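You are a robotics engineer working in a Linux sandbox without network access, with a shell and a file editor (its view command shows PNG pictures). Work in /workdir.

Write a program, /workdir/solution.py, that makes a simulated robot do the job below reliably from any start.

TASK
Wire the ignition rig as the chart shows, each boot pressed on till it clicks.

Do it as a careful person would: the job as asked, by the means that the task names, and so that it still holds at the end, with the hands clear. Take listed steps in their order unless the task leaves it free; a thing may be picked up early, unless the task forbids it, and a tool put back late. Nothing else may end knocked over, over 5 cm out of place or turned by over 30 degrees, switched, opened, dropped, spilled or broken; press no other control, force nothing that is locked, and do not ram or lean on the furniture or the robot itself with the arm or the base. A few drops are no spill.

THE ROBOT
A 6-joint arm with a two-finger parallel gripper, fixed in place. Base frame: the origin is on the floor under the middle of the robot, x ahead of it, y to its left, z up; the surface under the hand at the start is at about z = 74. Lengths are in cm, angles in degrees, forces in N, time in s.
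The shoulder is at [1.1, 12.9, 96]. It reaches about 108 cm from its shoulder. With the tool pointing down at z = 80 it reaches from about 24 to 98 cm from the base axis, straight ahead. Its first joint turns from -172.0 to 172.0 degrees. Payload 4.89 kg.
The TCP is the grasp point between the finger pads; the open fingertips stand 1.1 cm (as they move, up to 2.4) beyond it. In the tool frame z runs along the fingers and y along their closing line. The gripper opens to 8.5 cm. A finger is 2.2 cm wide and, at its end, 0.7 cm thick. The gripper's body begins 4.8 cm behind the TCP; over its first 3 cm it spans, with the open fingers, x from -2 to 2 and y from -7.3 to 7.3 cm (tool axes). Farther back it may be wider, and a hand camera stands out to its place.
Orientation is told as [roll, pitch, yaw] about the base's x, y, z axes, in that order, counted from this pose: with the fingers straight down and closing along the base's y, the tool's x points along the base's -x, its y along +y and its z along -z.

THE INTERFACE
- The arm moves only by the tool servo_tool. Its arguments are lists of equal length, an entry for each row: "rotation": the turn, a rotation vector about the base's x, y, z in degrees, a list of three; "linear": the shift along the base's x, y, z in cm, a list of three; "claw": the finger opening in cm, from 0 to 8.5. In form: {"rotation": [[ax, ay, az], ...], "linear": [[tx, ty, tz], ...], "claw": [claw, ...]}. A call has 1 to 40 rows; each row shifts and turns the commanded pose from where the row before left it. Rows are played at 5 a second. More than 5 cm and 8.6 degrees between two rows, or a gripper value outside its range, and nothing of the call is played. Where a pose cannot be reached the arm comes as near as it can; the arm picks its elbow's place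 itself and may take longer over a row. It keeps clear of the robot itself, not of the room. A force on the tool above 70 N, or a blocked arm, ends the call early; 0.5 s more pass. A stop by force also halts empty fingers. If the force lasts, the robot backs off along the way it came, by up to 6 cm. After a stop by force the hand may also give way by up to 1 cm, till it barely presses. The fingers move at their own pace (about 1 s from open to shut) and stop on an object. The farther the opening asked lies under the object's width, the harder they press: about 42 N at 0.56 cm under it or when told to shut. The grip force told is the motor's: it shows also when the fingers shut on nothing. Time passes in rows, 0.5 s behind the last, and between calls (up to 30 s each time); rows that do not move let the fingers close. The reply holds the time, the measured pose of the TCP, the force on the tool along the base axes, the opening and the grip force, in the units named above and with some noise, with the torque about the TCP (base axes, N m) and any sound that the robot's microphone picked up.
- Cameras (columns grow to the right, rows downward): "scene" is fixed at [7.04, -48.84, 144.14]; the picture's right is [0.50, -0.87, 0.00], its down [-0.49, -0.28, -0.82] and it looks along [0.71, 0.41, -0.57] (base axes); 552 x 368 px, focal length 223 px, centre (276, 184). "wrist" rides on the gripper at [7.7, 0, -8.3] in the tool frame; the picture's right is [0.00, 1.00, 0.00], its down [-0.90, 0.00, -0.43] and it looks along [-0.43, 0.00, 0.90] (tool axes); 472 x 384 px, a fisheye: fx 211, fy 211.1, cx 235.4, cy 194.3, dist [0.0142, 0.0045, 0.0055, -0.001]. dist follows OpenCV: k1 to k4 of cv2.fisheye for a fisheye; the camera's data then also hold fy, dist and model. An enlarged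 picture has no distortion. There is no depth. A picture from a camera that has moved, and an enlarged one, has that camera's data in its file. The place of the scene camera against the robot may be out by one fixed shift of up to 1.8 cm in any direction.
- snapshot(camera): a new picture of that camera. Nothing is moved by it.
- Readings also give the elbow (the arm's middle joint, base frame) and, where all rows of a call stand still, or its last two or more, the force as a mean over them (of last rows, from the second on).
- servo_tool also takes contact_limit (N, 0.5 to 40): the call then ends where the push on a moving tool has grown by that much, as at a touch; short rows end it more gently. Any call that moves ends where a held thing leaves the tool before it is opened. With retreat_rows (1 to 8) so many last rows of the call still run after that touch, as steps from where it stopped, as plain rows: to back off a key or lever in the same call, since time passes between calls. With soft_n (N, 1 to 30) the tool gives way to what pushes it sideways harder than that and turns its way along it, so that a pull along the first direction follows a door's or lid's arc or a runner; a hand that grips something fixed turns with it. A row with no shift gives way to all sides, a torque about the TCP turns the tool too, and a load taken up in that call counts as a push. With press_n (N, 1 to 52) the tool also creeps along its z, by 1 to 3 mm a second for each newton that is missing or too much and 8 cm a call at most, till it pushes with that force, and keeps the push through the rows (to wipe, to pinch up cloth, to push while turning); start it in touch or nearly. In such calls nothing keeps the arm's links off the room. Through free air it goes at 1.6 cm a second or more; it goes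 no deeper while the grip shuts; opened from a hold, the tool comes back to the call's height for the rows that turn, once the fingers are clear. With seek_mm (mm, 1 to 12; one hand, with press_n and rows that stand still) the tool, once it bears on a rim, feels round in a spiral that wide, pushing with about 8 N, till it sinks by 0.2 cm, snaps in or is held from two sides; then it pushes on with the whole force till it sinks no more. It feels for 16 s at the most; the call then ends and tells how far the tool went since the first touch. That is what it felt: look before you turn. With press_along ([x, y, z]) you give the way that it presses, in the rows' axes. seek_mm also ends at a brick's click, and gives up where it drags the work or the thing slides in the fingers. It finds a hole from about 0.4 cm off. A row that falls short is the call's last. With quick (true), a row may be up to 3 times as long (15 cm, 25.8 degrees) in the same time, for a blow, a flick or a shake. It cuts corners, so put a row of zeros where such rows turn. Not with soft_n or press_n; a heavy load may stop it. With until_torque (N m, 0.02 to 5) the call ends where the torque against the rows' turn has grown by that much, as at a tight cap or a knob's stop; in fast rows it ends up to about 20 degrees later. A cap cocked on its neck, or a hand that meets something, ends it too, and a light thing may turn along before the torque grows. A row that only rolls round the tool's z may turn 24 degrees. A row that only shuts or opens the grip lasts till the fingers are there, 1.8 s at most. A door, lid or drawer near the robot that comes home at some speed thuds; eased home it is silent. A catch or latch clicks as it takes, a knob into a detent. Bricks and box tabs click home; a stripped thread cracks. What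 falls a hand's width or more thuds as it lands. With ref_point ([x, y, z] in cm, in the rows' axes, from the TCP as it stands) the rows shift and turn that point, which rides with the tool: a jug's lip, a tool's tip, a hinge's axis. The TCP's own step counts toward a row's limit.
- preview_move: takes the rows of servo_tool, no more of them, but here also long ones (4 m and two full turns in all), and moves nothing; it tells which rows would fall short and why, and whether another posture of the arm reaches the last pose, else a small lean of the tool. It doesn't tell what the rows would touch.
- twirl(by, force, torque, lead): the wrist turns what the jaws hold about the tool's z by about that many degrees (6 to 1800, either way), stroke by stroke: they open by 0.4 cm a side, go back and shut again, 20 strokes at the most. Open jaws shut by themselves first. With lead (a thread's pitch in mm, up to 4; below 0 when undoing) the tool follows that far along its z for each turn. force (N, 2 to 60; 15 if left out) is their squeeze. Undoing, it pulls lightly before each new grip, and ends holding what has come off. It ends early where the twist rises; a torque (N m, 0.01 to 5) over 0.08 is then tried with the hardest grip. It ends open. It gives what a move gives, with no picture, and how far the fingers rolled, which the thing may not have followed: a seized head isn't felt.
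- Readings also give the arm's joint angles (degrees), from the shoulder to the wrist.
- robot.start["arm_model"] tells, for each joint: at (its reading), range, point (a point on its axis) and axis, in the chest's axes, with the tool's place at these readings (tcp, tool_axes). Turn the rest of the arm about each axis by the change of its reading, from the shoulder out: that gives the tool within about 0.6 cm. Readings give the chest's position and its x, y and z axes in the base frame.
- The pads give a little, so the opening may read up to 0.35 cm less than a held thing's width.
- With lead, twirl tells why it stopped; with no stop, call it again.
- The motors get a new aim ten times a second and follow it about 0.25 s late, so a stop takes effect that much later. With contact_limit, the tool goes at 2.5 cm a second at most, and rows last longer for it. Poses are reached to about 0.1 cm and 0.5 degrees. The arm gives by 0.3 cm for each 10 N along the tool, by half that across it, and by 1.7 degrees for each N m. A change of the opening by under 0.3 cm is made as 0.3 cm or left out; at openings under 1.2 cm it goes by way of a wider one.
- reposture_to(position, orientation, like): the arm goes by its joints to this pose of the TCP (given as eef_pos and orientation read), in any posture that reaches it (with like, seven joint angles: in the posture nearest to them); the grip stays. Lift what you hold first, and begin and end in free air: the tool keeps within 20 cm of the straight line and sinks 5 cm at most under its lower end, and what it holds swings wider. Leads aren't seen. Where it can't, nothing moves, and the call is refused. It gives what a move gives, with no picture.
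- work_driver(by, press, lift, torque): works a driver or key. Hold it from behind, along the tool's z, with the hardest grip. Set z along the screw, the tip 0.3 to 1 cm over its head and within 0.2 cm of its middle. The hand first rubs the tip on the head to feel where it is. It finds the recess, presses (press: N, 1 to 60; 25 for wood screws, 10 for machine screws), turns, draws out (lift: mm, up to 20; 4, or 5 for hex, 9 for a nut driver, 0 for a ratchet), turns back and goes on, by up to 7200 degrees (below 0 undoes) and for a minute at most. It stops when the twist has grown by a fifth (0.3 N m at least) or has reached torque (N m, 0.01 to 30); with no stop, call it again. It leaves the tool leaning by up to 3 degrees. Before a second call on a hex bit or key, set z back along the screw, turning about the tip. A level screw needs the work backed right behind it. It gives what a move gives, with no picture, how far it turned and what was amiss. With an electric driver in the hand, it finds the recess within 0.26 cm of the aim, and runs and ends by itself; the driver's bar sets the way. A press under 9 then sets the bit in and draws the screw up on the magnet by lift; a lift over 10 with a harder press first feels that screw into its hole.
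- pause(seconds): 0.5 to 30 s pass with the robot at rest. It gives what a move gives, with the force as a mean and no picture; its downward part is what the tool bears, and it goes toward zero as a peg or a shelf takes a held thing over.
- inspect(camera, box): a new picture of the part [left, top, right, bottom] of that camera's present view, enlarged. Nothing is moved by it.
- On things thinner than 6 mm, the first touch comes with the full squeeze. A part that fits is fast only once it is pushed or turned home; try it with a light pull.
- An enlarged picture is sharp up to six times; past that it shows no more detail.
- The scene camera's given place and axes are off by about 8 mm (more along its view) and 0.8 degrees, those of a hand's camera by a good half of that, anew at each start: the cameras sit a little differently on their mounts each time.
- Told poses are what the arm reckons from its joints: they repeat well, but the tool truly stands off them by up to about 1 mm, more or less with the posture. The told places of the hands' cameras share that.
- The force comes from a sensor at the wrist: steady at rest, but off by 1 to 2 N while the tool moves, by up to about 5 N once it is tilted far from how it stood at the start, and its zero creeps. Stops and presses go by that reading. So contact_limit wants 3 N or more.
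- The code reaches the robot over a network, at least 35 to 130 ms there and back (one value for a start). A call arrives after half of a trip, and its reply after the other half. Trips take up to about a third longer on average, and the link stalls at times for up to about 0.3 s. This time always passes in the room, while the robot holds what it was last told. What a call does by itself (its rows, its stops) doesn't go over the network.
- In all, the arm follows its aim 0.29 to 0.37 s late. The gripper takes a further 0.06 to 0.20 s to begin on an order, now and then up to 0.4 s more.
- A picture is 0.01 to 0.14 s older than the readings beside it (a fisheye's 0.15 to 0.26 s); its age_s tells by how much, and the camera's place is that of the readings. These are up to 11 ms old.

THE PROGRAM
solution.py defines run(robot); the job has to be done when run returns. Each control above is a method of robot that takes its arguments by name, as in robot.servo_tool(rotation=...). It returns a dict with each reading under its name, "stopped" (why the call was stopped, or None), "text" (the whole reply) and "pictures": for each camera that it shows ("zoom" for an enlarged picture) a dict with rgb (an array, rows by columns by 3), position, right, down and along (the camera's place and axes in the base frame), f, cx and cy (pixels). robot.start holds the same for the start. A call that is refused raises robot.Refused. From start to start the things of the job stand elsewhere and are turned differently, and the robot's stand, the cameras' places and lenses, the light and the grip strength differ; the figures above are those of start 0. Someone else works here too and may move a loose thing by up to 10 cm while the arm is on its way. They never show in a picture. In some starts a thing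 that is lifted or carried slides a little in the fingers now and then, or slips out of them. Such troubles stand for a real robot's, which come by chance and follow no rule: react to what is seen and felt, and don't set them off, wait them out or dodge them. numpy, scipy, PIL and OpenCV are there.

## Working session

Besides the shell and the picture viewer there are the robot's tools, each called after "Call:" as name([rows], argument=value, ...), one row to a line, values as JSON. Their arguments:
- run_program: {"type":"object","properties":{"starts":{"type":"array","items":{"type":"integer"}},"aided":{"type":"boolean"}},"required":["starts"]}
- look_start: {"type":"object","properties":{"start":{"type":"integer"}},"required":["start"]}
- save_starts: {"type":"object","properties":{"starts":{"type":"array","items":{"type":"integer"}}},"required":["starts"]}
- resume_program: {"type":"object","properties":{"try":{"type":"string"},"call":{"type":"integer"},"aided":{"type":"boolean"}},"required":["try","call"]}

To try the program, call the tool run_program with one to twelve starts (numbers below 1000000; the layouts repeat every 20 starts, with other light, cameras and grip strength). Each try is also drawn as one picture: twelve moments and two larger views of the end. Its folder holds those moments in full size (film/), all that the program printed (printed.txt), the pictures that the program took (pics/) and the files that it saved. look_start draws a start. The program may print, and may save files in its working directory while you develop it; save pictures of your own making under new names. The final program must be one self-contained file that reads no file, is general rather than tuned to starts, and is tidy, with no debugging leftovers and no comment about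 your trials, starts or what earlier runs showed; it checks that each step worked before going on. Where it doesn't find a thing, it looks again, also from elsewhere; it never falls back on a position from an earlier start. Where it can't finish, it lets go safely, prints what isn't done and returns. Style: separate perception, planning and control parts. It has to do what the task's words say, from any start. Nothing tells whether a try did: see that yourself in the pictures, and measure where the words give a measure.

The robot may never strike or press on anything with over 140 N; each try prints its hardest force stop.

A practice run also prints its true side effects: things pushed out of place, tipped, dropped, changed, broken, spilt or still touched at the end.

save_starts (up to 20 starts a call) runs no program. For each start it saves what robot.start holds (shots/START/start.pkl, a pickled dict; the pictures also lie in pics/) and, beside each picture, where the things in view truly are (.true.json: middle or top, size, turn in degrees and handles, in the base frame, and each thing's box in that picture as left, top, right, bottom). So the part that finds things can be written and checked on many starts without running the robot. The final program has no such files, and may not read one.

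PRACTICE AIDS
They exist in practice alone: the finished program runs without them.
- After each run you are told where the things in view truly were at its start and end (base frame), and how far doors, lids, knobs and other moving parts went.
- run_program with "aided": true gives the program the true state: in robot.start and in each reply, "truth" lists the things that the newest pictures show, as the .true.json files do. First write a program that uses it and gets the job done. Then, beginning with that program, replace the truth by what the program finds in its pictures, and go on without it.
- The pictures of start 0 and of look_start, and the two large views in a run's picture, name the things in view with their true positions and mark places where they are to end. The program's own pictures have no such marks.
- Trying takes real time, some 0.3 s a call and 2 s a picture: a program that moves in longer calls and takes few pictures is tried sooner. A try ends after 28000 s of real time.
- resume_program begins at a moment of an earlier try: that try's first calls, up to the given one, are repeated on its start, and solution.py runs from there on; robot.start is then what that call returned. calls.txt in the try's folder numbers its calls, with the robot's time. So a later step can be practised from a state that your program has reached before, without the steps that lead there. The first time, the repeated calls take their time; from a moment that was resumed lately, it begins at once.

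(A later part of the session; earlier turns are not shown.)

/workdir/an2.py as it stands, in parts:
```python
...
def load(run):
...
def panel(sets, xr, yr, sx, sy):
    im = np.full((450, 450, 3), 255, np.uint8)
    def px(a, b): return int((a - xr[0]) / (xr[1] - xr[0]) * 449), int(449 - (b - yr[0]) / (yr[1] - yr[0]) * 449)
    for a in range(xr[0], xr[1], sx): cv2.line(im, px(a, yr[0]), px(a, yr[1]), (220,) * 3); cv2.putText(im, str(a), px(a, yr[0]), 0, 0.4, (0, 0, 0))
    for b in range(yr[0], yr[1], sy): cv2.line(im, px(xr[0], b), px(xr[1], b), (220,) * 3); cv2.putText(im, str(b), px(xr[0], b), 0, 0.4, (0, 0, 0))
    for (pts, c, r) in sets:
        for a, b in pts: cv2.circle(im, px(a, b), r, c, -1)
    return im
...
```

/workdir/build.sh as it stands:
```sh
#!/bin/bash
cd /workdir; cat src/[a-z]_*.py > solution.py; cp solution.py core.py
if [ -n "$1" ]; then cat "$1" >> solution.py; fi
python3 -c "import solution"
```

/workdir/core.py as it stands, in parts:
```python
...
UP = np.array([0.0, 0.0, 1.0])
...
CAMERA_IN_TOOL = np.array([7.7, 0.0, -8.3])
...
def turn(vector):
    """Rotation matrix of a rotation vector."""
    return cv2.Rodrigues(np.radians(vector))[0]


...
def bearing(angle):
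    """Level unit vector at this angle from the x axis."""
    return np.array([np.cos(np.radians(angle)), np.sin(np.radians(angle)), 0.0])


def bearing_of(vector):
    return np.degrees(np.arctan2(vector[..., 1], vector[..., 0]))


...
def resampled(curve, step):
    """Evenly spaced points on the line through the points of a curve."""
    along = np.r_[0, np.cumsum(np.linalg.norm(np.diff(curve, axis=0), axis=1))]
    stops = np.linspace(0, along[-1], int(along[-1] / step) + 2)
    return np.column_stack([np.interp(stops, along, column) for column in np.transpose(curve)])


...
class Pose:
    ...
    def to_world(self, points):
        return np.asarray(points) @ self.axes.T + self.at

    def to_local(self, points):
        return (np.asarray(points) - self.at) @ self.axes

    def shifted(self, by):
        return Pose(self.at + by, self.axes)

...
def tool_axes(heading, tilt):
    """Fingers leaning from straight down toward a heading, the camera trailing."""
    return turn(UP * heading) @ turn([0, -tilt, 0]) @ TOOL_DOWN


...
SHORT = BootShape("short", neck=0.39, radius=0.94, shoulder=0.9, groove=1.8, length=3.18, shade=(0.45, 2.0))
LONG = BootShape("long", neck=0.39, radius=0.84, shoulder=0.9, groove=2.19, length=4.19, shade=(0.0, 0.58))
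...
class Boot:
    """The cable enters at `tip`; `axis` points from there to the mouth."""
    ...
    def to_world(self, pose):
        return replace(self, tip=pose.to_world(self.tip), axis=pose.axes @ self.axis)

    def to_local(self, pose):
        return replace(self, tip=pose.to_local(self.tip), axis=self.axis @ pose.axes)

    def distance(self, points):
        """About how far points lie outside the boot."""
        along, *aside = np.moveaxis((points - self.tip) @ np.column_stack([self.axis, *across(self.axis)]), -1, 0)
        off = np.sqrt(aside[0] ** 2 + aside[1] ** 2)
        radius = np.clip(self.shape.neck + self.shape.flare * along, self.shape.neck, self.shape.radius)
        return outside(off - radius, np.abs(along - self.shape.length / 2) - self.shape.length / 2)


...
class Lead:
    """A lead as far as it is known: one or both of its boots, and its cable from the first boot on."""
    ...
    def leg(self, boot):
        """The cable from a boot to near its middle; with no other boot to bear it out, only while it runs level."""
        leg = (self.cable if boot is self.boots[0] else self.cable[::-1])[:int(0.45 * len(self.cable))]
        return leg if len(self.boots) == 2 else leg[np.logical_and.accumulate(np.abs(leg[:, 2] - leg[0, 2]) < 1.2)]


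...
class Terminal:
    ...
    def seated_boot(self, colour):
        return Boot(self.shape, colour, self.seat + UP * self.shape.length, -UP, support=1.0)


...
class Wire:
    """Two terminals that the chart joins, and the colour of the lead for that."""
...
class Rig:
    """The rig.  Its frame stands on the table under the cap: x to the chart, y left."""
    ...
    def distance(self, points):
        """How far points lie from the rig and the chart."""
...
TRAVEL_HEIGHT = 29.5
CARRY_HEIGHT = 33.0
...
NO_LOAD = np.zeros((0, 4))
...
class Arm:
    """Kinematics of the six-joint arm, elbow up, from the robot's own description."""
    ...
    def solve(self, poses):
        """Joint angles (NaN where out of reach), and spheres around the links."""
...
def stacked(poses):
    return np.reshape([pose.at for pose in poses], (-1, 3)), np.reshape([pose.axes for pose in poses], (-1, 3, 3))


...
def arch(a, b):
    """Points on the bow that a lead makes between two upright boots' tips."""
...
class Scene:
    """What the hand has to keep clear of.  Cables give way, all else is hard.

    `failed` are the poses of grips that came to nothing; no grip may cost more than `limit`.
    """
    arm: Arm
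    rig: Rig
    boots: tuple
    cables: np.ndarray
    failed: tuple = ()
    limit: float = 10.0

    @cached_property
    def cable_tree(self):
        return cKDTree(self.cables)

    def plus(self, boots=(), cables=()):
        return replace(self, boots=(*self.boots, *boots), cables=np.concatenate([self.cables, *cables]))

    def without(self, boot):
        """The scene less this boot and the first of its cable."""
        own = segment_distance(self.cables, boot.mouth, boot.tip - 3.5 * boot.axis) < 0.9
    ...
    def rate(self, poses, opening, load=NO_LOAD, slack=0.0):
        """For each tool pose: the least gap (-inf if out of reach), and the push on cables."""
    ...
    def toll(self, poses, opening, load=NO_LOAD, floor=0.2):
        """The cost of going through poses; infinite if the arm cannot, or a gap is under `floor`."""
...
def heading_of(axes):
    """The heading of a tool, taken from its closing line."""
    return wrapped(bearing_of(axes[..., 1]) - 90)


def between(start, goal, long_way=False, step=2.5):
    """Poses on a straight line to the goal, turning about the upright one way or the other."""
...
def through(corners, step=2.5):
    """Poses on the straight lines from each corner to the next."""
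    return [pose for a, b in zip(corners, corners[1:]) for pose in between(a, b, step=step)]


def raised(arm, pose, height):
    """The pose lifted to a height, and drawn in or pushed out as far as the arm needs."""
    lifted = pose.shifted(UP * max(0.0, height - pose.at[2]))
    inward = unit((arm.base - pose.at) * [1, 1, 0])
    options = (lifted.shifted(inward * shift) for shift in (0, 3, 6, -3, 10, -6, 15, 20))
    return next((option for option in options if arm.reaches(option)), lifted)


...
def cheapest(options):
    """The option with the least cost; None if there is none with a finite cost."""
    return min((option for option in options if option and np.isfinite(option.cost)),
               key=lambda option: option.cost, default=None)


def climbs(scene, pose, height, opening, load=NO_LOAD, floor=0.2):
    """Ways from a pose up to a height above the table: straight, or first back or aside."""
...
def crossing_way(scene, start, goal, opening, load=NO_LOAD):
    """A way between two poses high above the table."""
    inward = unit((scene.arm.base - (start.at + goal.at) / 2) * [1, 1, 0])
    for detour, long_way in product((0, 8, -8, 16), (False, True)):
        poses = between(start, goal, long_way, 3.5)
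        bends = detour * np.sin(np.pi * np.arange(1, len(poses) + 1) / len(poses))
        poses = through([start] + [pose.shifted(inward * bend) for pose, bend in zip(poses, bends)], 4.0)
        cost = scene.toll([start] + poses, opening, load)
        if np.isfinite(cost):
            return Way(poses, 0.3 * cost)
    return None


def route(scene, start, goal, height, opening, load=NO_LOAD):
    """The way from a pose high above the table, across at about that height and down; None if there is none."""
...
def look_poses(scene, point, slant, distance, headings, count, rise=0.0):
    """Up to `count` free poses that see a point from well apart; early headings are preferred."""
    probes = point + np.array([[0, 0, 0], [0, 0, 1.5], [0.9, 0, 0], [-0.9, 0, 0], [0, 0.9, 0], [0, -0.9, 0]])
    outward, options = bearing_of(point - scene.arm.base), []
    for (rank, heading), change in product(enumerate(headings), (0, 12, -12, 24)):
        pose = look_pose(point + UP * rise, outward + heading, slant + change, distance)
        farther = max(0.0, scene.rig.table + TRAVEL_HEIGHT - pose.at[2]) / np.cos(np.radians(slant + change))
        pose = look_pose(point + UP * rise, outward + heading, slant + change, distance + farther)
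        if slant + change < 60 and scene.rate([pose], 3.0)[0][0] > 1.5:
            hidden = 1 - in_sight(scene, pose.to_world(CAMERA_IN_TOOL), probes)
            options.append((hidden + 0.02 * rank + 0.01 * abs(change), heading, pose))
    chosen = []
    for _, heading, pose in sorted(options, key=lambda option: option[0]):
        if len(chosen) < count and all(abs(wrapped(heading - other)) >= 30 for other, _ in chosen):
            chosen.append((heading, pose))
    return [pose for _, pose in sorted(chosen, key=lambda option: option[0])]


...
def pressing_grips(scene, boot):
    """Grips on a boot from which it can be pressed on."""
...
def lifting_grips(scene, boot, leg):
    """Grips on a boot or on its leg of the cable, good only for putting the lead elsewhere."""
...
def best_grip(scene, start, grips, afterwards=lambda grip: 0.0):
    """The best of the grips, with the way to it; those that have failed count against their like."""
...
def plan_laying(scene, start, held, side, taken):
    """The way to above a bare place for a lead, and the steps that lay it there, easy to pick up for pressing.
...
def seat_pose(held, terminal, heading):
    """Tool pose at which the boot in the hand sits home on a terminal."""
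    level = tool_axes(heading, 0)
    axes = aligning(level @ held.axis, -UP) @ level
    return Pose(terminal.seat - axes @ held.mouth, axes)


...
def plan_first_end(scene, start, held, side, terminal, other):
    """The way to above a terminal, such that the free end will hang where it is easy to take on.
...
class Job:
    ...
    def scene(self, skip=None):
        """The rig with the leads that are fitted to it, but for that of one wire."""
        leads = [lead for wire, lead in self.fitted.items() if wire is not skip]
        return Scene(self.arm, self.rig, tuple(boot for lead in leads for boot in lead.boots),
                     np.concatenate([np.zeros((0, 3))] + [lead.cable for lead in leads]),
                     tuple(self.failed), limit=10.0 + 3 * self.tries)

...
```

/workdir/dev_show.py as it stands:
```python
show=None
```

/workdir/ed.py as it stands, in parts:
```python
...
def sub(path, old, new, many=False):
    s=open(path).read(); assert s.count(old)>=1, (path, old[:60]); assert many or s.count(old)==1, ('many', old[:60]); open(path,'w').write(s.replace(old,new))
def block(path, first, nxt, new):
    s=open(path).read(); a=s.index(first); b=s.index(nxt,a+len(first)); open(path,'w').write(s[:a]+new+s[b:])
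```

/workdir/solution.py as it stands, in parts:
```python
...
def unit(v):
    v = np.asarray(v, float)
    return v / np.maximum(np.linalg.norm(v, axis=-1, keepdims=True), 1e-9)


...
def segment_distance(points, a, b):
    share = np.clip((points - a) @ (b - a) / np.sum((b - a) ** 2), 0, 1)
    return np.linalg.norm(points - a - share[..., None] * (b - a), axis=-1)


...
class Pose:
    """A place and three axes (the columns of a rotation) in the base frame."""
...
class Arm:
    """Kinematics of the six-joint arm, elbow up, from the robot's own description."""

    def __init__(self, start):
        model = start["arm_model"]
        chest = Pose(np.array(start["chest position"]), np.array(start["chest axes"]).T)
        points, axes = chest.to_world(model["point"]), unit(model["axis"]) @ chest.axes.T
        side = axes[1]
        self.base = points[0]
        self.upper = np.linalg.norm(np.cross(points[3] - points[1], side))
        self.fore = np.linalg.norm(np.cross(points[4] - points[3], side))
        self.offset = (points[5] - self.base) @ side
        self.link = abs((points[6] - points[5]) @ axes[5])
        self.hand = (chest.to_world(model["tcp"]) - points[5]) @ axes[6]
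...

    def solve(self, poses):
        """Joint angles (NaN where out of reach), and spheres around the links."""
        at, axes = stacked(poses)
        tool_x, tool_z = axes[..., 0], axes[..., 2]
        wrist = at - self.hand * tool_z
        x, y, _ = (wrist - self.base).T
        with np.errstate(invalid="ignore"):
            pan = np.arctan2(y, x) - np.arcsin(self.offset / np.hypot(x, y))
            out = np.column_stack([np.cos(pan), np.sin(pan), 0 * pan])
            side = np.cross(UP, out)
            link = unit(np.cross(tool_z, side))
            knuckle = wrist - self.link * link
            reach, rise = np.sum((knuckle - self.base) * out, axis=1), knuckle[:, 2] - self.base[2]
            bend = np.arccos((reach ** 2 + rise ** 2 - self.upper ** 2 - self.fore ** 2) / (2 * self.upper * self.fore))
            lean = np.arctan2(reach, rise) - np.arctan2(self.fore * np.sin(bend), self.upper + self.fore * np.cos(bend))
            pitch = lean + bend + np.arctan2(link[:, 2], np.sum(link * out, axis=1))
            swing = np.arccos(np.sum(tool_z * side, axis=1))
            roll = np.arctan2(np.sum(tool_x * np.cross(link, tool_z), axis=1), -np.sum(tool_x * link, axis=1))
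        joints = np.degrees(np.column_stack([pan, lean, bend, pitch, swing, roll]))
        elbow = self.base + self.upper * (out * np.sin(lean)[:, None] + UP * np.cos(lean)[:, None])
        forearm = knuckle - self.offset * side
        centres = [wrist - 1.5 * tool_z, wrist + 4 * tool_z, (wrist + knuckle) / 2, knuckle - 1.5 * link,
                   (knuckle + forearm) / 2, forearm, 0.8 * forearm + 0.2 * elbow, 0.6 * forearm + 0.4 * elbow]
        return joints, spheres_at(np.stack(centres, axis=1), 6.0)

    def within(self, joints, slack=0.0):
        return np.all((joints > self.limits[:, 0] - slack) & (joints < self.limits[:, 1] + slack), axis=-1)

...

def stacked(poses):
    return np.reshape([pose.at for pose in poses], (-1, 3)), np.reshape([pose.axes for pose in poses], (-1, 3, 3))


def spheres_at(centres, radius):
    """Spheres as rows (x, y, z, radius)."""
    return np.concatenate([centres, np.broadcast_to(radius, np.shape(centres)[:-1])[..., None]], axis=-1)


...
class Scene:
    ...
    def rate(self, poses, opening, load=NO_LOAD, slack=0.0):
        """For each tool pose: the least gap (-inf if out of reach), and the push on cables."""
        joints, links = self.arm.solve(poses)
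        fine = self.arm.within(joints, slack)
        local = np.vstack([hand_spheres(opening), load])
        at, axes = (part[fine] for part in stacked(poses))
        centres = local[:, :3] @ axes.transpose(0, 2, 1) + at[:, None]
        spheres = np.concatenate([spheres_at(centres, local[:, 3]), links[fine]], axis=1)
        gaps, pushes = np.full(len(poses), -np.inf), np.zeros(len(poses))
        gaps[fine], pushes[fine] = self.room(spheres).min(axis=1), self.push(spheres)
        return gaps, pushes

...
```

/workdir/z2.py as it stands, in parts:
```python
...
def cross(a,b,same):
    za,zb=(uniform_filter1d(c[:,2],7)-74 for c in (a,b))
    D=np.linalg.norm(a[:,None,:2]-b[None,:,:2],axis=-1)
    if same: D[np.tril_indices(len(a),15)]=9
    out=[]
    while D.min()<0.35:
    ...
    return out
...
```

```bash
cd /workdir && cat > an4.py <<'EOF'
from an2 import *
from scipy.optimize import differential_evolution
arm, good, bad, _ = load('035_start117'); _, g2, b2, _ = load('035_start115'); good += g2; bad += b2
def parts(poses):
    J, S = arm.solve(poses); r = np.radians(J); at, axes = stacked(poses)
    out = np.column_stack([np.cos(r[:, 0]), np.sin(r[:, 0]), 0 * r[:, 0]]); side = np.cross(UP, out)
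    elbow = arm.base + arm.upper * (out * np.sin(r[:, 1:2]) + UP * np.cos(r[:, 1:2]))
    def seg(p, a, b):
        s = np.clip(np.sum((p - a) * (b - a), axis=-1) / np.sum((b - a) ** 2, axis=-1), 0, 1)
        return np.linalg.norm(p - a - s[:, None] * (b - a), axis=-1)
    sh = arm.base + 13.4 * side
    hand = [at, at - 12 * axes[..., 2], at + axes @ CAMERA_IN_TOOL]
    near = np.array([np.minimum(seg(p, sh, elbow + 13.4 * side), seg(p, arm.base - 30 * UP, arm.base + 0 * side)) for p in hand])
    return dict(J=J, at=at, elbow=elbow, fore=S[:, 5, :3], upel=elbow + 13.4 * side, sh=sh, near=near, seg=seg, wrist=S[:, 0, :3], kn=S[:, 3, :3])
G, Bd = parts(good[::2]), parts(bad)
def gap(P, x):
    m = np.array([x[0], x[1], 0]); f = [1, 1, 0]
    return np.array([P['seg'](m, P['elbow'] * f, P['fore'] * f) - x[2], np.linalg.norm((P['upel'] - m) * f, axis=1) - x[3], *(P['near'] - x[4:7, None]), np.linalg.norm((P['kn'] - m) * f, axis=1) - x[7]])
def cost(x):
    return 40 * np.sum(np.clip(gap(Bd, x).min(axis=0), 0, 3)) + np.sum(np.clip(-gap(G, x).min(axis=0), 0, 3))
r = differential_evolution(cost, [(-14, -3), (-26, -12), (5, 16), (5, 20), (8, 20), (8, 22), (8, 20), (5, 20)], maxiter=60, popsize=10, seed=0, tol=1e-3)
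x = r.x; print(x.round(1), r.fun)
gb, gg = gap(Bd, x), gap(G, x)
print('bad by kind', np.bincount(gb.argmin(axis=0)), 'uncovered', np.sort(gb.min(axis=0))[-22:].round(1))
print('good excluded', [np.mean(gg.min(axis=0) < t).round(3) for t in (0, 1, 2.5)])
for n in np.argsort(-gb.min(axis=0))[:12]: print(Bd['J'][n].round(0), Bd['at'][n].round(0), gb[:, n].round(1))
EOF
python3 an4.py
```

```text
[ -4.8 -13.7   6.8  13.5  15.1  21.8  12.6  14.2] 6018.848363302155
bad by kind [176  13  13  96] uncovered [ 7.6  8.1  9.4  9.7 10.1 10.2 10.5 10.7 10.7 11.6 11.7 12.  13.9 14.
 14.2 15.3 15.8 16.5 20.9 21.1 23.  25.3]
good excluded [np.float64(0.034), np.float64(0.054), np.float64(0.096)]
[ 26.  26. 118. 139. 154.  95.] [55. 15. 91.] [28.6 26.9 36.4 25.3 38.2 45.5]
[ 54.  23. 106. 142. 147.  75.] [ 47.  44. 100.] [27.4 23.  42.2 28.9 41.1 50. ]
[ 49.  19. 108. 126. 152.  91.] [ 48.  36. 101.] [24.8 21.1 39.7 28.  39.9 48.7]
[ 46.  18. 131. 164. 148.  73.] [43. 28. 93.] [24.2 20.9 31.8 21.  32.2 37.4]
[ 49.  12. 116. 144. 147.  72.] [ 46.  35. 103.] [19.7 16.5 38.5 26.4 37.  43.2]
[-20.  13. 137. 159. 148.  80.] [ 42. -21.  92.] [15.8 20.2 26.2 17.8 27.3 30.3]
[ 49.  10. 132. 145. 151.  86.] [40. 27. 96.] [18.2 15.3 28.1 20.  29.6 35.6]
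[ 39.   6. 137. 151. 151.  80.] [42. 19. 97.] [15.2 14.2 25.5 17.7 26.4 32.8]
[ 26.   5. 127. 138. 152.  83.] [ 49.  12. 102.] [14.  15.1 29.9 21.7 30.9 37.2]
[-50.  21. 144. 193. 150.  59.] [ 26. -35.  92.] [14.1 19.3 25.4 13.9 24.5 22.5]
[ 50.   5. 111. 139. 147.  64.] [ 45.  36. 112.] [14.6 12.  40.3 27.7 37.4 42.5]
[-15.   3. 119. 155. 147.  52.] [ 53. -20. 112.] [11.7 17.4 38.7 25.5 35.  36.2]
```

```bash
cd /workdir && cat >> an4.py <<'EOF'
EOF
cat > an5.py <<'EOF'
from an2 import *
arm, good, bad, _ = load('035_start117'); _, g2, b2, _ = load('035_start115'); good += g2; bad += b2
Jg, Jb = arm.solve(good)[0], arm.solve(bad)[0]
im = np.hstack([panel([(Jg[:, k], (0, 180, 0), 1), (Jb[:, k], (0, 0, 255), 2)], *a) for k, a in [([4, 3], ((10, 170), (0, 280), 20, 20)), ([4, 5], ((10, 170), (-180, 180), 20, 30))]])
m, n = Jg[:, 4] > 135, Jb[:, 4] > 135
im = np.hstack([im, panel([(Jg[m][:, [3, 5]], (0, 180, 0), 1), (Jb[n][:, [3, 5]], (0, 0, 255), 2)], (0, 280), (-180, 180), 20, 30)])
cv2.imwrite('an1.png', im)
EOF
python3 an5.py
```

```text
(no output)
```

View /workdir/an1.png

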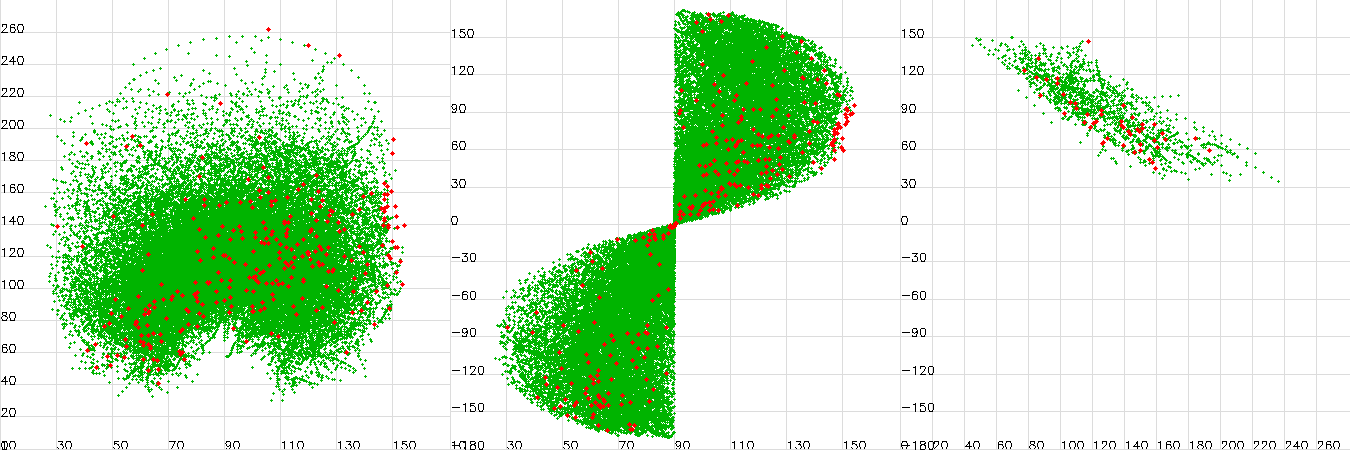

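```bash
cd /workdir && cat > an4.py <<'EOF'
from an2 import *
from scipy.optimize import differential_evolution
arm, good, bad, _ = load('035_start117'); _, g2, b2, _ = load('035_start115'); good += g2; bad += b2
def seg(p, a, b):
    s = np.clip(np.sum((p - a) * (b - a), axis=-1) / np.sum((b - a) ** 2, axis=-1), 0, 1)
    return np.linalg.norm(p - a - s[:, None] * (b - a), axis=-1)
def parts(poses):
    J, S = arm.solve(poses); r = np.radians(J); at, axes = stacked(poses)
    out = np.column_stack([np.cos(r[:, 0]), np.sin(r[:, 0]), 0 * r[:, 0]]); side = np.cross(UP, out)
    elbow = arm.base + arm.upper * (out * np.sin(r[:, 1:2]) + UP * np.cos(r[:, 1:2]))
    sh = arm.base + 13.4 * side
    H = dict(tcp=at, z6=at - 6 * axes[..., 2], z9=at - 9 * axes[..., 2], z12=at - 12 * axes[..., 2], z17=at - 17 * axes[..., 2], cam=at + axes @ CAMERA_IN_TOOL,
             yl=at + axes @ [0, 4.5, -7], yr=at + axes @ [0, -4.5, -7], box=at + axes @ [-4.8, 0, -10.5], fore=S[:, 5, :3], wrist=S[:, 0, :3])
    F = {}
    for k, p in H.items():
        F[k, 'up'] = seg(p, sh, elbow + 13.4 * side); F[k, 'col'] = seg(p, arm.base - 30 * UP + 0 * side, arm.base + 0 * side)
        if k not in ('fore', 'wrist'): F[k, 'fore'] = seg(p, elbow, S[:, 5, :3])
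    f = [1, 1, 0]
    for m in ((-7, -16), (-7, -19), (-8, -17.5), (-6, -17.5)):
        m3 = np.array([*m, 0.])
        F['forearm', m] = seg(m3, elbow * f, S[:, 5, :3] * f); F['upper', m] = seg(m3, sh * f, (elbow + 13.4 * side) * f)
        F['kn', m] = seg(m3, S[:, 3, :3] * f, S[:, 5, :3] * f)
    return F, J, at
G, Jg, _ = parts(good); Bd, J, at = parts(bad)
left = np.ones(len(bad), bool); free = np.ones(len(good), bool)
for _ in range(10):
    opts = []
    for k in G:
        for t in np.unique(np.round(Bd[k][left], 1))[:120] + 0.1:
            opts.append((np.sum(left & (Bd[k] < t)) - 0.04 * np.sum(free & (G[k] < t)), k, t))
    _, k, t = max(opts, key=lambda o: o[0])
    print(k, round(t, 1), 'covers', np.sum(left & (Bd[k] < t)), 'costs', np.sum(free & (G[k] < t)), 'min good', G[k].min().round(1))
    left &= Bd[k] >= t; free &= G[k] >= t
print(left.sum())
for n in np.flatnonzero(left)[:25]: print(J[n].round(0), at[n].round(0))
EOF
python3 an4.py
```

```text
('forearm', (-7, -16)) 8.0 covers 158 costs 243 min good 6.0
('z6', 'up') 16.7 covers 74 costs 159 min good 13.4
('yr', 'fore') 10.4 covers 29 costs 34 min good 9.7
('fore', 'col') 15.7 covers 20 costs 42 min good 14.3
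('upper', (-8, -17.5)) 16.2 covers 6 costs 25 min good 11.1
('tcp', 'col') 16.2 covers 4 costs 46 min good 11.0
('cam', 'up') 10.4 covers 1 costs 4 min good 9.4
('forearm', (-8, -17.5)) 9.0 covers 2 costs 30 min good 6.6
('wrist', 'up') 16.5 covers 1 costs 22 min good 12.1
('upper', (-8, -17.5)) 17.6 covers 1 costs 31 min good 11.1
2
[ 50. -14. 140. 154. 107.  28.] [28. 36. 99.]
[ 42. -15. 140. 182.  82.  -5.] [ 30.  44. 110.]
```

```bash
cd /workdir && cat > /tmp/e.py <<'EOF'
from ed import *
sub(G, """    share = np.clip((points - a) @ (b - a) / np.sum((b - a) ** 2), 0, 1)
""", """    share = np.clip(np.sum((points - a) * (b - a), axis=-1) / np.sum((b - a) ** 2, axis=-1), 0, 1)
""")
sub(P, '''    """Kinematics of the six-joint arm, elbow up, from the robot's own description."""

''', '''    """Kinematics of the six-joint arm, elbow up, from the robot's own description."""

    MAST = np.array([-7.5, -16.5])

''')
block(P, "    def solve(self, poses):", "        at, axes = stacked(poses)\n        tool_x", '''    def solve(self, poses):
        """Joint angles, spheres around the links, and the play (under 0 or NaN where a pose is out of reach).

        The play is what is left to a joint's end, in degrees, or to the robot's own body, in steps of 4 mm.
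        """
''')
block(P, "        return joints, spheres_at(np.stack(centres, axis=1), 6.0)", "\n\ndef stacked", '''        upper_arm = self.base + self.offset * side, elbow + self.offset * side
        gaps = [segment_distance(self.MAST, elbow[:, :2], forearm[:, :2]) - 9.5,
                segment_distance(self.MAST, *(end[:, :2] for end in upper_arm)) - 17.5,
                segment_distance(at - 6 * tool_z, *upper_arm) - 18,
                *(segment_distance(at + axes @ [0, y, -7], elbow, forearm) - 11.4 for y in (-4.5, 4.5)),
                *(segment_distance(point, self.base, self.base - 30 * UP) - 17.5 for point in (at, forearm))]
        plays = np.column_stack([joints - self.limits[:, 0], self.limits[:, 1] - joints, np.transpose(gaps) / 0.4])
        return joints, spheres_at(np.stack(centres, axis=1), 6.0), plays.min(axis=1)

    def reaches(self, pose):
        return self.solve([pose])[2][0] > 0
''')
sub(P, """        joints, links = self.arm.solve(poses)
        fine = self.arm.within(joints, slack)
""", """        _, links, play = self.arm.solve(poses)
        fine = play > -slack
""")
EOF
cat ed.py; PYTHONPATH=. python3 /tmp/e.py && ./build.sh && grep -n "within" solution.py; sed -n '/^class Arm/,/^def stacked/p' solution.py
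cat > an6.py <<'EOF'
import glob, json
from an2 import *
arm, good, bad, _ = load('035_start117'); _, g2, b2, _ = load('035_start115'); good += g2; bad += b2
pg, pb = arm.solve(good)[2], arm.solve(bad)[2]
print('bad not covered on routes', np.sort(pb)[-12:].round(1), 'good excluded', np.mean(pg < -2.5).round(3), np.mean(pg < 0).round(3))
cam = np.column_stack([[0, 1, 0], unit([-0.9, 0, -0.43]), unit([-0.43, 0, 0.9])])
for run in sorted(glob.glob('runs/02[78]_*') + glob.glob('runs/031_*')):
    poses = []
    for f in sorted(glob.glob(run + '/pics/*zoom.json') + glob.glob(run + '/pics/*wrist.json')):
        d = json.load(open(f)); axes = np.column_stack([d['right'], d['down'], d['along']]) @ cam.T
        poses.append(Pose(np.array(d['position']) - axes @ CAMERA_IN_TOOL, axes))
    J, _, p = arm.solve(poses)
    print(run, len(poses), [(poses[n].at.round(0).tolist(), J[n].round(0).tolist(), p[n].round(1)) for n in np.argsort(p)[:2] if p[n] < -0.5], np.sum(p < -0.5))
EOF
python3 an6.py | sed 's/np.float64//g;s/\.0\b//g'
```

```text
P='src/c_planning.py'; J='src/e_job.py'; B='src/b_perception.py'; G='src/a_geometry.py'; C='src/d_control.py'
def sub(path, old, new, many=False):
    s=open(path).read(); assert s.count(old)>=1, (path, old[:60]); assert many or s.count(old)==1, ('many', old[:60]); open(path,'w').write(s.replace(old,new))
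def block(path, first, nxt, new):
    s=open(path).read(); a=s.index(first); b=s.index(nxt,a+len(first)); open(path,'w').write(s[:a]+new+s[b:])
523:    """Points at which rays of one view pass rays of another within `slack`."""
608:    """For each outline point: the best edge pixel within `reach`, the normal and the edge's strength."""
750:    """All boots that the views show within a radius of a point, the plainest first."""
1715:        """An enlarged picture of what lies within a radius of a point."""
class Arm:
    """Kinematics of the six-joint arm, elbow up, from the robot's own description."""

    MAST = np.array([-7.5, -16.5])

    def __init__(self, start):
        model = start["arm_model"]
        chest = Pose(np.array(start["chest position"]), np.array(start["chest axes"]).T)
        points, axes = chest.to_world(model["point"]), unit(model["axis"]) @ chest.axes.T
        side = axes[1]
        self.base = points[0]
        self.upper = np.linalg.norm(np.cross(points[3] - points[1], side))
        self.fore = np.linalg.norm(np.cross(points[4] - points[3], side))
        self.offset = (points[5] - self.base) @ side
        self.link = abs((points[6] - points[5]) @ axes[5])
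        self.hand = (chest.to_world(model["tcp"]) - points[5]) @ axes[6]
        self.limits = np.delete(model["range"], 2, axis=0) + [[3, -3], [3, -3], [12, -6], [5, -5], [5, -5], [5, -5]]
        self.limits[4] = [15, 165]

    def solve(self, poses):
        """Joint angles, spheres around the links, and the play (under 0 or NaN where a pose is out of reach).

        The play is what is left to a joint's end, in degrees, or to the robot's own body, in steps of 4 mm.
        """
        at, axes = stacked(poses)
        tool_x, tool_z = axes[..., 0], axes[..., 2]
        wrist = at - self.hand * tool_z
        x, y, _ = (wrist - self.base).T
        with np.errstate(invalid="ignore"):
            pan = np.arctan2(y, x) - np.arcsin(self.offset / np.hypot(x, y))
            out = np.column_stack([np.cos(pan), np.sin(pan), 0 * pan])
            side = np.cross(UP, out)
            link = unit(np.cross(tool_z, side))
            knuckle = wrist - self.link * link
            reach, rise = np.sum((knuckle - self.base) * out, axis=1), knuckle[:, 2] - self.base[2]
            bend = np.arccos((reach ** 2 + rise ** 2 - self.upper ** 2 - self.fore ** 2) / (2 * self.upper * self.fore))
            lean = np.arctan2(reach, rise) - np.arctan2(self.fore * np.sin(bend), self.upper + self.fore * np.cos(bend))
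            pitch = lean + bend + np.arctan2(link[:, 2], np.sum(link * out, axis=1))
            swing = np.arccos(np.sum(tool_z * side, axis=1))
            roll = np.arctan2(np.sum(tool_x * np.cross(link, tool_z), axis=1), -np.sum(tool_x * link, axis=1))
        joints = np.degrees(np.column_stack([pan, lean, bend, pitch, swing, roll]))
        elbow = self.base + self.upper * (out * np.sin(lean)[:, None] + UP * np.cos(lean)[:, None])
        forearm = knuckle - self.offset * side
        centres = [wrist - 1.5 * tool_z, wrist + 4 * tool_z, (wrist + knuckle) / 2, knuckle - 1.5 * link,
                   (knuckle + forearm) / 2, forearm, 0.8 * forearm + 0.2 * elbow, 0.6 * forearm + 0.4 * elbow]
        upper_arm = self.base + self.offset * side, elbow + self.offset * side
        gaps = [segment_distance(self.MAST, elbow[:, :2], forearm[:, :2]) - 9.5,
                segment_distance(self.MAST, *(end[:, :2] for end in upper_arm)) - 17.5,
                segment_distance(at - 6 * tool_z, *upper_arm) - 18,
                *(segment_distance(at + axes @ [0, y, -7], elbow, forearm) - 11.4 for y in (-4.5, 4.5)),
                *(segment_distance(point, self.base, self.base - 30 * UP) - 17.5 for point in (at, forearm))]
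        plays = np.column_stack([joints - self.limits[:, 0], self.limits[:, 1] - joints, np.transpose(gaps) / 0.4])
        return joints, spheres_at(np.stack(centres, axis=1), 6.0), plays.min(axis=1)

    def reaches(self, pose):
        return self.solve([pose])[2][0] > 0


def stacked(poses):
bad not covered on routes [-2.9 -2.9 -2.9 -2.8 -2.7 -2.6 -2.3 -2.2 -2.   0.2  2.3  3.3] good excluded 0.017 0.043
runs/027_start1 115 [] 0
runs/027_start14 103 [] 0
runs/027_start2 116 [] 0
runs/027_start3 131 [] 0
runs/028_start23 107 [] 0
runs/028_start26 127 [] 0
runs/028_start29 114 [] 0
runs/028_start30 107 [] 0
runs/028_start38 103 [] 0
runs/028_start39 99 [] 0
runs/031_start100 103 [] 0
runs/031_start107 107 [] 0
runs/031_start115 99 [] 0
runs/031_start116 99 [([63, 15, 76], [22, 50, 104, 150, 153, -85], (-3.3)), ([62, 19, 79], [26, 46, 102, 136, 152, -76], (-1.7))] 2
runs/031_start117 134 [] 0
```

```bash
cd /workdir && cat > /tmp/e.py <<'EOF'
from ed import *
sub(P, """    `failed` are the poses of grips that came to nothing; no grip may cost more than `limit`.
    \"\"\"""", """    `failed` are the poses of grips that came to nothing; no grip may cost more than `limit`.
    Looks are turned by `swerve`, so that a second try does not see and go the same way as the first.
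    \"\"\"""")
sub(P, """    limit: float = 10.0

""", """    limit: float = 10.0
    swerve: float = 0.0

""")
sub(P, "    outward, options = bearing_of(point - scene.arm.base), []", "    outward, options = bearing_of(point - scene.arm.base) + scene.swerve, []")
sub(J, "                     tuple(self.failed), limit=10.0 + 3 * self.tries)", "                     tuple(self.failed), limit=10.0 + 3 * self.tries, swerve=(0, 15, -15, 30, -30)[self.tries % 5])")
sub(P, "for shift in (0, 3, 6, -3, 10, -6, 15, 20))", "for shift in (0, 3, 6, -3, 10, -6, 15, -10, 20, -15))")
EOF
PYTHONPATH=. python3 /tmp/e.py && ./build.sh && cat sim5.py | head -60
```

```text
from ev import *
from dev_show import show
def go(f):
    d=load(f); views,middle,_,rig=d[:4]; n=int(f.split('start')[1].split('/')[0])%20
    arm=Arm(pickle.load(open(f'shots/{n}/start.pkl','rb')))
    known=[l for l in d[4] if isinstance(l,Lead)]
    leads=find_leads(*d[:4],known)
    scene=Scene(arm,rig,tuple(b for l in known for b in l.boots),np.concatenate([np.zeros((0,3))]+[l.cable for l in known]))
    top = rig.table + (15 if rig.distance(middle) < 4 else 7)
    cables=[cable_cloud(views,t,rig.table-0.3,top) for t in ('red','blue')]+[l.cable for l in leads if len(l.boots)==2]
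    scene=scene.plus([b for l in leads for b in l.boots],cables)
    start=Pose(middle+UP*32,TOOL_DOWN); out=[f[9:]+' '+judge(f,leads)[1]]
    for l in leads:
        for b in l.boots:
            t=time.time(); w=burden(l,b,leads)
            p=best_grip(scene,start,pressing_grips(scene,b),lambda g:w); g=best_grip(scene,start,lifting_grips(scene,b,l.leg(b)),lambda g:w)
            out.append(f'   {b.colour[0]}{b.shape.name[0]} burden {w} press {p and round(p.cost,1)} lift '+(f'{g.cost:.1f} w{g.width:.1f} op{g.opening:.1f} d{np.linalg.norm(g.pose.at-b.tip):.1f} z{g.pose.at[2]-74:.1f} tilt{angle_between(g.pose.axes[:,2],-UP):.0f}' if g else 'None')+f' {time.time()-t:.0f}s')
    return '\n'.join(out)
if __name__=='__main__':
    from multiprocessing import Pool
    for s in Pool(2).imap(go,sys.argv[1:]): print(s)
```

```bash
cd /workdir && cat > sim6.py <<'EOF'
import pickle, sys, time
from core import *
arm = Arm(pickle.load(open('shots/17/start.pkl', 'rb')))
def u_lead(mid, yaw, colour, flip):
    f = Pose(np.array([*mid, 74.]), turn(UP * yaw) @ np.diag([1, flip, 1]))
    pts = [(7.5, -2.2, .9), (4, -1.7, .4), (0, -1.7, .3), (-4, -1.8, .3), (-6, -1, .3), (-6.5, 0, .3), (-6, 1, .3), (-4, 1.8, .3), (0, 1.7, .3), (4, 1.7, .4), (7.5, 2.2, .9)]
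    cable = resampled(f.to_world(pts), 0.4)
    a = Boot(SHORT if colour == 'blue' else LONG, colour, cable[0], f.axes @ bearing(-15), 0.9); b = Boot(SHORT, colour, cable[-1], f.axes @ bearing(15), 0.9)
    return Lead((a, b), cable)
def go(case):
    (rx, ry), mid, yaw, colour = case
    rig = Rig([rx, ry, 74], 0); T = rig.terminals
    W = {'1': Wire('red', (T['plug 1'], T['rear left tower'])), '2': Wire('red', (T['plug 2'], T['front left tower'])), 'b': Wire('blue', (T['coil'], T['centre tower']))}
    scene = Scene(arm, rig, (), np.zeros((0, 3)))
    for k in ('12' if colour == 'blue' else '1'):
        bs = [e.seated_boot('red') for e in W[k].ends]; scene = scene.plus(bs, [arch(bs[0].tip, bs[1].tip)])
    wire = W['b' if colour == 'blue' else '2']
    lead = u_lead(mid, yaw, colour, 1); middle = np.array([*mid, 74.3])
    pose = raised(arm, Pose(rig.frame.to_world([-3, -28, 0]), tool_axes(0, 5)), 112)
    msg = f'{case}: '
    poses = look_poses(scene, middle, 30, 28, (0, 90, -90, 45, -45, 135, -135, 30, -30), 3)
    if len(poses) < 3: return msg + f'LOOKS {len(poses)}'
    for p in poses:
        if not route(scene, pose, p, TRAVEL_HEIGHT, 3.0): return msg + 'NO ROUTE between looks'
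        pose = p
    full = scene.plus(lead.boots, [lead.cable])
    grip = cheapest(best_grip(full, pose, pressing_grips(full, b)) for b in lead.boots if b.shape is wire.ends[0].shape)
    if not grip:
        grip = cheapest(best_grip(full, pose, lifting_grips(full, b, lead.leg(b))) for b in lead.boots)
        if not grip: return msg + 'NO GRIP'
        way = cheapest(climbs(scene, grip.pose, TRAVEL_HEIGHT, grip.width, floor=-5))
        if not way: return msg + 'lift NO CLIMB'
        try: plan_laying(scene, way.poses[-1], grip.held, grip.pose.to_local(lead.cable)[:, 1].mean(), lead.cable)
        except Setback as e: return msg + 'lift ' + str(e).upper()
        return msg + f'lift {grip.cost:.1f}'
    way = cheapest(climbs(scene, grip.pose, CARRY_HEIGHT, grip.width, floor=-5))
    if not way: return msg + 'NO CLIMB'
    pose, held = way.poses[-1], grip.held
    goal = raised(arm, Pose(pose.at, seat_pose(held, wire.ends[0], heading_of(pose.axes)).axes), 0)
    if not route(scene, pose, goal, TRAVEL_HEIGHT, grip.width): return msg + 'NO TILT'
    try: w = plan_first_end(scene, goal, held, grip.pose.to_local(lead.cable)[:, 1].mean(), *wire.ends)
    except Setback as e: return msg + str(e).upper()
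    return msg + f'press {grip.cost:.1f} {w.cost:.1f}'
if __name__ == '__main__':
    from multiprocessing import Pool
    cases = [((56.7, -8.5), m, y, c) for m, y, c in [((36, 21), -82, 'blue'), ((28, 21), -82, 'blue'), ((28, 28), -82, 'blue'), ((36, 30), -82, 'blue'), ((30, 14), -82, 'blue'), ((36, 12), -100, 'blue'), ((43, 13), -105, 'blue'),
             ((33, 21), -60, 'blue'), ((33, 21), -120, 'blue'), ((33, 21), 0, 'blue'), ((33, 21), 180, 'blue'), ((33, 21), 90, 'blue'), ((33, -5), 90, 'blue'), ((33, 0), -90, 'red'), ((33, 0), 0, 'red'), ((33, 0), 180, 'red'),
             ((42, -34), 55, 'red'), ((33, -34), 55, 'red'), ((34, -27), 90, 'red'), ((30, -40), 120, 'red'), ((48, 27), -72, 'red'), ((40, 38), -72, 'red')]]
    for s in Pool(2).imap(go, cases): print(s, flush=True)
EOF
timeout 570 python3 sim6.py
```

```text
((56.7, -8.5), (36, 21), -82, 'blue'): press 0.8 5.7
((56.7, -8.5), (28, 21), -82, 'blue'): press 0.8 5.7
((56.7, -8.5), (28, 28), -82, 'blue'): press 0.8 5.7
((56.7, -8.5), (36, 30), -82, 'blue'): NO ROUTE between looks
((56.7, -8.5), (30, 14), -82, 'blue'): press 0.8 5.7
((56.7, -8.5), (36, 12), -100, 'blue'): press 0.8 5.7
((56.7, -8.5), (43, 13), -105, 'blue'): press 0.8 5.7
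((56.7, -8.5), (33, 21), -60, 'blue'): NO ROUTE between looks
((56.7, -8.5), (33, 21), -120, 'blue'): NO ROUTE between looks
((56.7, -8.5), (33, 21), 0, 'blue'): NO ROUTE between looks
((56.7, -8.5), (33, 21), 180, 'blue'): NO ROUTE between looks
((56.7, -8.5), (33, 21), 90, 'blue'): NO ROUTE between looks
((56.7, -8.5), (33, -5), 90, 'blue'): press 0.9 5.5
((56.7, -8.5), (33, 0), -90, 'red'): press 0.8 4.1
((56.7, -8.5), (33, 0), 0, 'red'): lift 0.5
((56.7, -8.5), (33, 0), 180, 'red'): press 0.9 4.1
((56.7, -8.5), (42, -34), 55, 'red'): press 1.0 4.3
((56.7, -8.5), (33, -34), 55, 'red'): press 0.9 4.3
((56.7, -8.5), (34, -27), 90, 'red'): press 0.9 4.2
((56.7, -8.5), (30, -40), 120, 'red'): press 0.9 4.2
((56.7, -8.5), (48, 27), -72, 'red'): press 0.8 4.0
((56.7, -8.5), (40, 38), -72, 'red'): press 0.8 4.1
```

```bash
cd /workdir && cat > /tmp/e.py <<'EOF'
from ed import *
sub(P, "product((0, 8, -8, 16), (False, True))", "product((0, 8, -8, 16, -16, -28), (False, True))")
EOF
PYTHONPATH=. python3 /tmp/e.py && ./build.sh && cat > sim7.py <<'EOF'
from sim6 import *
def looks(case):
    (rx, ry), mid, swerve = case
    rig = Rig([rx, ry, 74], 0)
    scene = Scene(arm, rig, (), np.zeros((0, 3)), swerve=swerve); middle = np.array([*mid, 74.3])
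    if rig.distance(middle) < 2: return ' '
    pose = raised(arm, Pose(rig.frame.to_world([-3, -28, 0]), tool_axes(0, 5)), 112)
    poses = look_poses(scene, middle, 30, 28, (0, 90, -90, 45, -45, 135, -135, 30, -30), 3)
    if len(poses) < 3: return str(len(poses))
    for p in poses + [raised(arm, Pose(rig.frame.to_world([-3, 35, 0]), tool_axes(0, 5)), 112)]:
        if not route(scene, pose, p, TRAVEL_HEIGHT, 3.0): return 'X'
        pose = p
    return '.'
if __name__ == '__main__':
    from multiprocessing import Pool
    ys = range(48, -57, -3)
    with Pool(2) as pool:
        for x in list(range(24, 48, 3)) + [54, 66, 78, 84, 90, 96]:
            print('%3d' % x, ' | '.join(''.join(pool.map(looks, [((56.7 if x < 70 else 71.7, -8.5), (x, y), s) for y in ys])) for s in (0, 15, -15)), flush=True)
EOF
timeout 570 python3 sim7.py
```

```text
 24 .........X......................... | .........X.............X........... | ...XXX..........2..................
 27 ................................... | ................................... | ...................................
 30 .....X............................. | ...X............................... | .......XXX.........................
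 33 ....XXXX........................... | ................................... | .......XXX.........................
 36 ................................... | ................................... | ......XX...........................
 39 ................................... | ................................... | ...................................
 42 ................................... | ................................... | ...................................
 45 ................................... | ................................... | ...................................
 54 ............             .......... | ............             .......... | ............             ..........
 66 ............             .......... | ............             .......... | ............             ..........
 78 ............             .......... | ............             .......... | ............             ..........
 84 ............             .......... | ............             .......... | ............             ..........
 90 ............            ........... | ............            ........... | ............            ...........
 96 ..........                ......... | ..........                ......... | ..........                .........
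```

```bash
cd /workdir && cat > t7.py <<'EOF'
from sim6 import *
rig = Rig([56.7, -8.5, 74], 0)
for mid, sw in (((33, 30), 0), ((33, 24), -15)):
    scene = Scene(arm, rig, (), np.zeros((0, 3)), swerve=sw); middle = np.array([*mid, 74.3])
    pose = raised(arm, Pose(rig.frame.to_world([-3, -28, 0]), tool_axes(0, 5)), 112)
    for p in look_poses(scene, middle, 30, 28, (0, 90, -90, 45, -45, 135, -135, 30, -30), 3):
        J, _, play = arm.solve([p])
        print(p.at.round(0), heading_of(p.axes).round(0), J.round(0), play.round(1), bool(route(scene, pose, p, TRAVEL_HEIGHT, 3.0))); pose = p
EOF
python3 t7.py
```

```text
[ 25.  37. 104.] -42.0 [[ 54.  -8. 114. 105. 108.  96.]] [6.] True
[ 26.  22. 104.] 48.0 [[ 12. -46. 138. 107.  80. -35.]] [9.7] False
[ 41.  23. 104.] 138.0 [[   7.   -8.  112.   92.   77. -133.]] [20.2] True
[ 28.  33. 104.] -63.0 [[ 47.  -8. 113.  99. 107. 111.]] [10.2] True
[ 24.  19. 104.] 27.0 [[ 12. -54. 140. 104.  86. -14.]] [9.6] False
[ 38.  15. 104.] 117.0 [[  -9.  -21.  122.   90.   75. -127.]] [22.1] True
```

```bash
cd /workdir && cat > /tmp/e.py <<'EOF'
from ed import *
block(P, "def crossing_way(", "        cost = scene.toll([start] + poses, opening, load)", '''def crossing_way(scene, start, goal, opening, load=NO_LOAD):
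    """A way between two poses high above the table: straight, bowed, or wholly farther out from the base."""
    inward = unit((scene.arm.base - (start.at + goal.at) / 2) * [1, 1, 0])
    for (bow, shift), long_way in product(((0, 0), (8, 0), (-8, 0), (16, 0), (0, -10), (0, -20)), (False, True)):
        poses = [start] + between(start, goal, long_way, 3.5)
        bends = shift + bow * np.sin(np.linspace(0, np.pi, len(poses)))
        poses = [pose.shifted(inward * bend) for pose, bend in zip(poses, bends)]
        poses = through([start, *poses, goal] if shift else poses, 4.0)
''')
EOF
PYTHONPATH=. python3 /tmp/e.py && ./build.sh && timeout 570 python3 sim7.py
```

```text
 24 ................................... | .......................X........... | ................2..................
 27 ................................... | ................................... | ...................................
 30 .....X............................. | ................................... | .......XXX.........................
 33 ....X.............................. | ................................... | .......XX..........................
 36 ................................... | ................................... | ......X............................
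 39 ................................... | ................................... | ...................................
 42 ................................... | ................................... | ...................................
 45 ................................... | ................................... | ...................................
 54 ............             .......... | ............             .......... | ............             ..........
 66 ............             .......... | ............             .......... | ............             ..........
 78 ............             .......... | ............             .......... | ............             ..........
 84 ............             .......... | ............             .......... | ............             ..........
 90 ............            ........... | ............            ........... | ............            ...........
 96 ..........                ......... | ..........                ......... | ..........                .........
```

```bash
cd /workdir && timeout 570 python3 sim6.py | cut -c15-
```

```text
 (36, 21), -82, 'blue'): press 0.8 5.7
 (28, 21), -82, 'blue'): press 0.8 5.7
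 (28, 28), -82, 'blue'): press 0.8 5.7
 (36, 30), -82, 'blue'): press 0.8 5.7
 (30, 14), -82, 'blue'): press 0.8 5.7
 (36, 12), -100, 'blue'): press 0.8 5.7
 (43, 13), -105, 'blue'): press 0.8 5.7
 (33, 21), -60, 'blue'): press 0.8 5.0
 (33, 21), -120, 'blue'): press 0.8 5.7
 (33, 21), 0, 'blue'): lift 0.4
 (33, 21), 180, 'blue'): press 0.9 5.6
 (33, 21), 90, 'blue'): press 0.9 5.6
 (33, -5), 90, 'blue'): press 0.9 5.5
 (33, 0), -90, 'red'): press 0.8 4.1
 (33, 0), 0, 'red'): lift 0.5
 (33, 0), 180, 'red'): press 0.9 4.1
 (42, -34), 55, 'red'): press 1.0 4.3
 (33, -34), 55, 'red'): press 0.9 4.3
 (34, -27), 90, 'red'): press 0.9 4.2
 (30, -40), 120, 'red'): press 0.9 4.2
 (48, 27), -72, 'red'): press 0.8 4.0
 (40, 38), -72, 'red'): press 0.8 4.1
```

```bash
cd /workdir && cat > /tmp/e.py <<'EOF'
from ed import *
sub(P, "scene.rate([pose], 3.0)[0][0] > 1.5:", "scene.rate([pose], 3.0, slack=-6)[0][0] > 1.5:")
EOF
PYTHONPATH=. python3 /tmp/e.py && ./build.sh && timeout 570 python3 sim7.py
```

```text
 24 ...........X..22222................ | ..............11122................ | .............2222222...............
 27 ................................... | ................................... | ...............222.................
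 30 ................................... | ................................... | ...................................
 33 ................................... | ................................... | ........X..........................
 36 ................................... | ................................... | ...................................
 39 ................................... | ................................... | ...................................
 42 ................................... | ................................... | ...................................
 45 ................................... | ................................... | ...................................
 54 ............             .......... | ............             .......... | ............             ..........
 66 ............             .......... | ............             .......... | ............             ..........
 78 ............             .......... | ............             .......... | ............             ..........
 84 ............             .......... | ............             .......... | ............             ..........
 90 ............            ........... | ............            ........... | ............            ...........
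 96 ..........                ......... | ..........                ......... | ..........                .........
```

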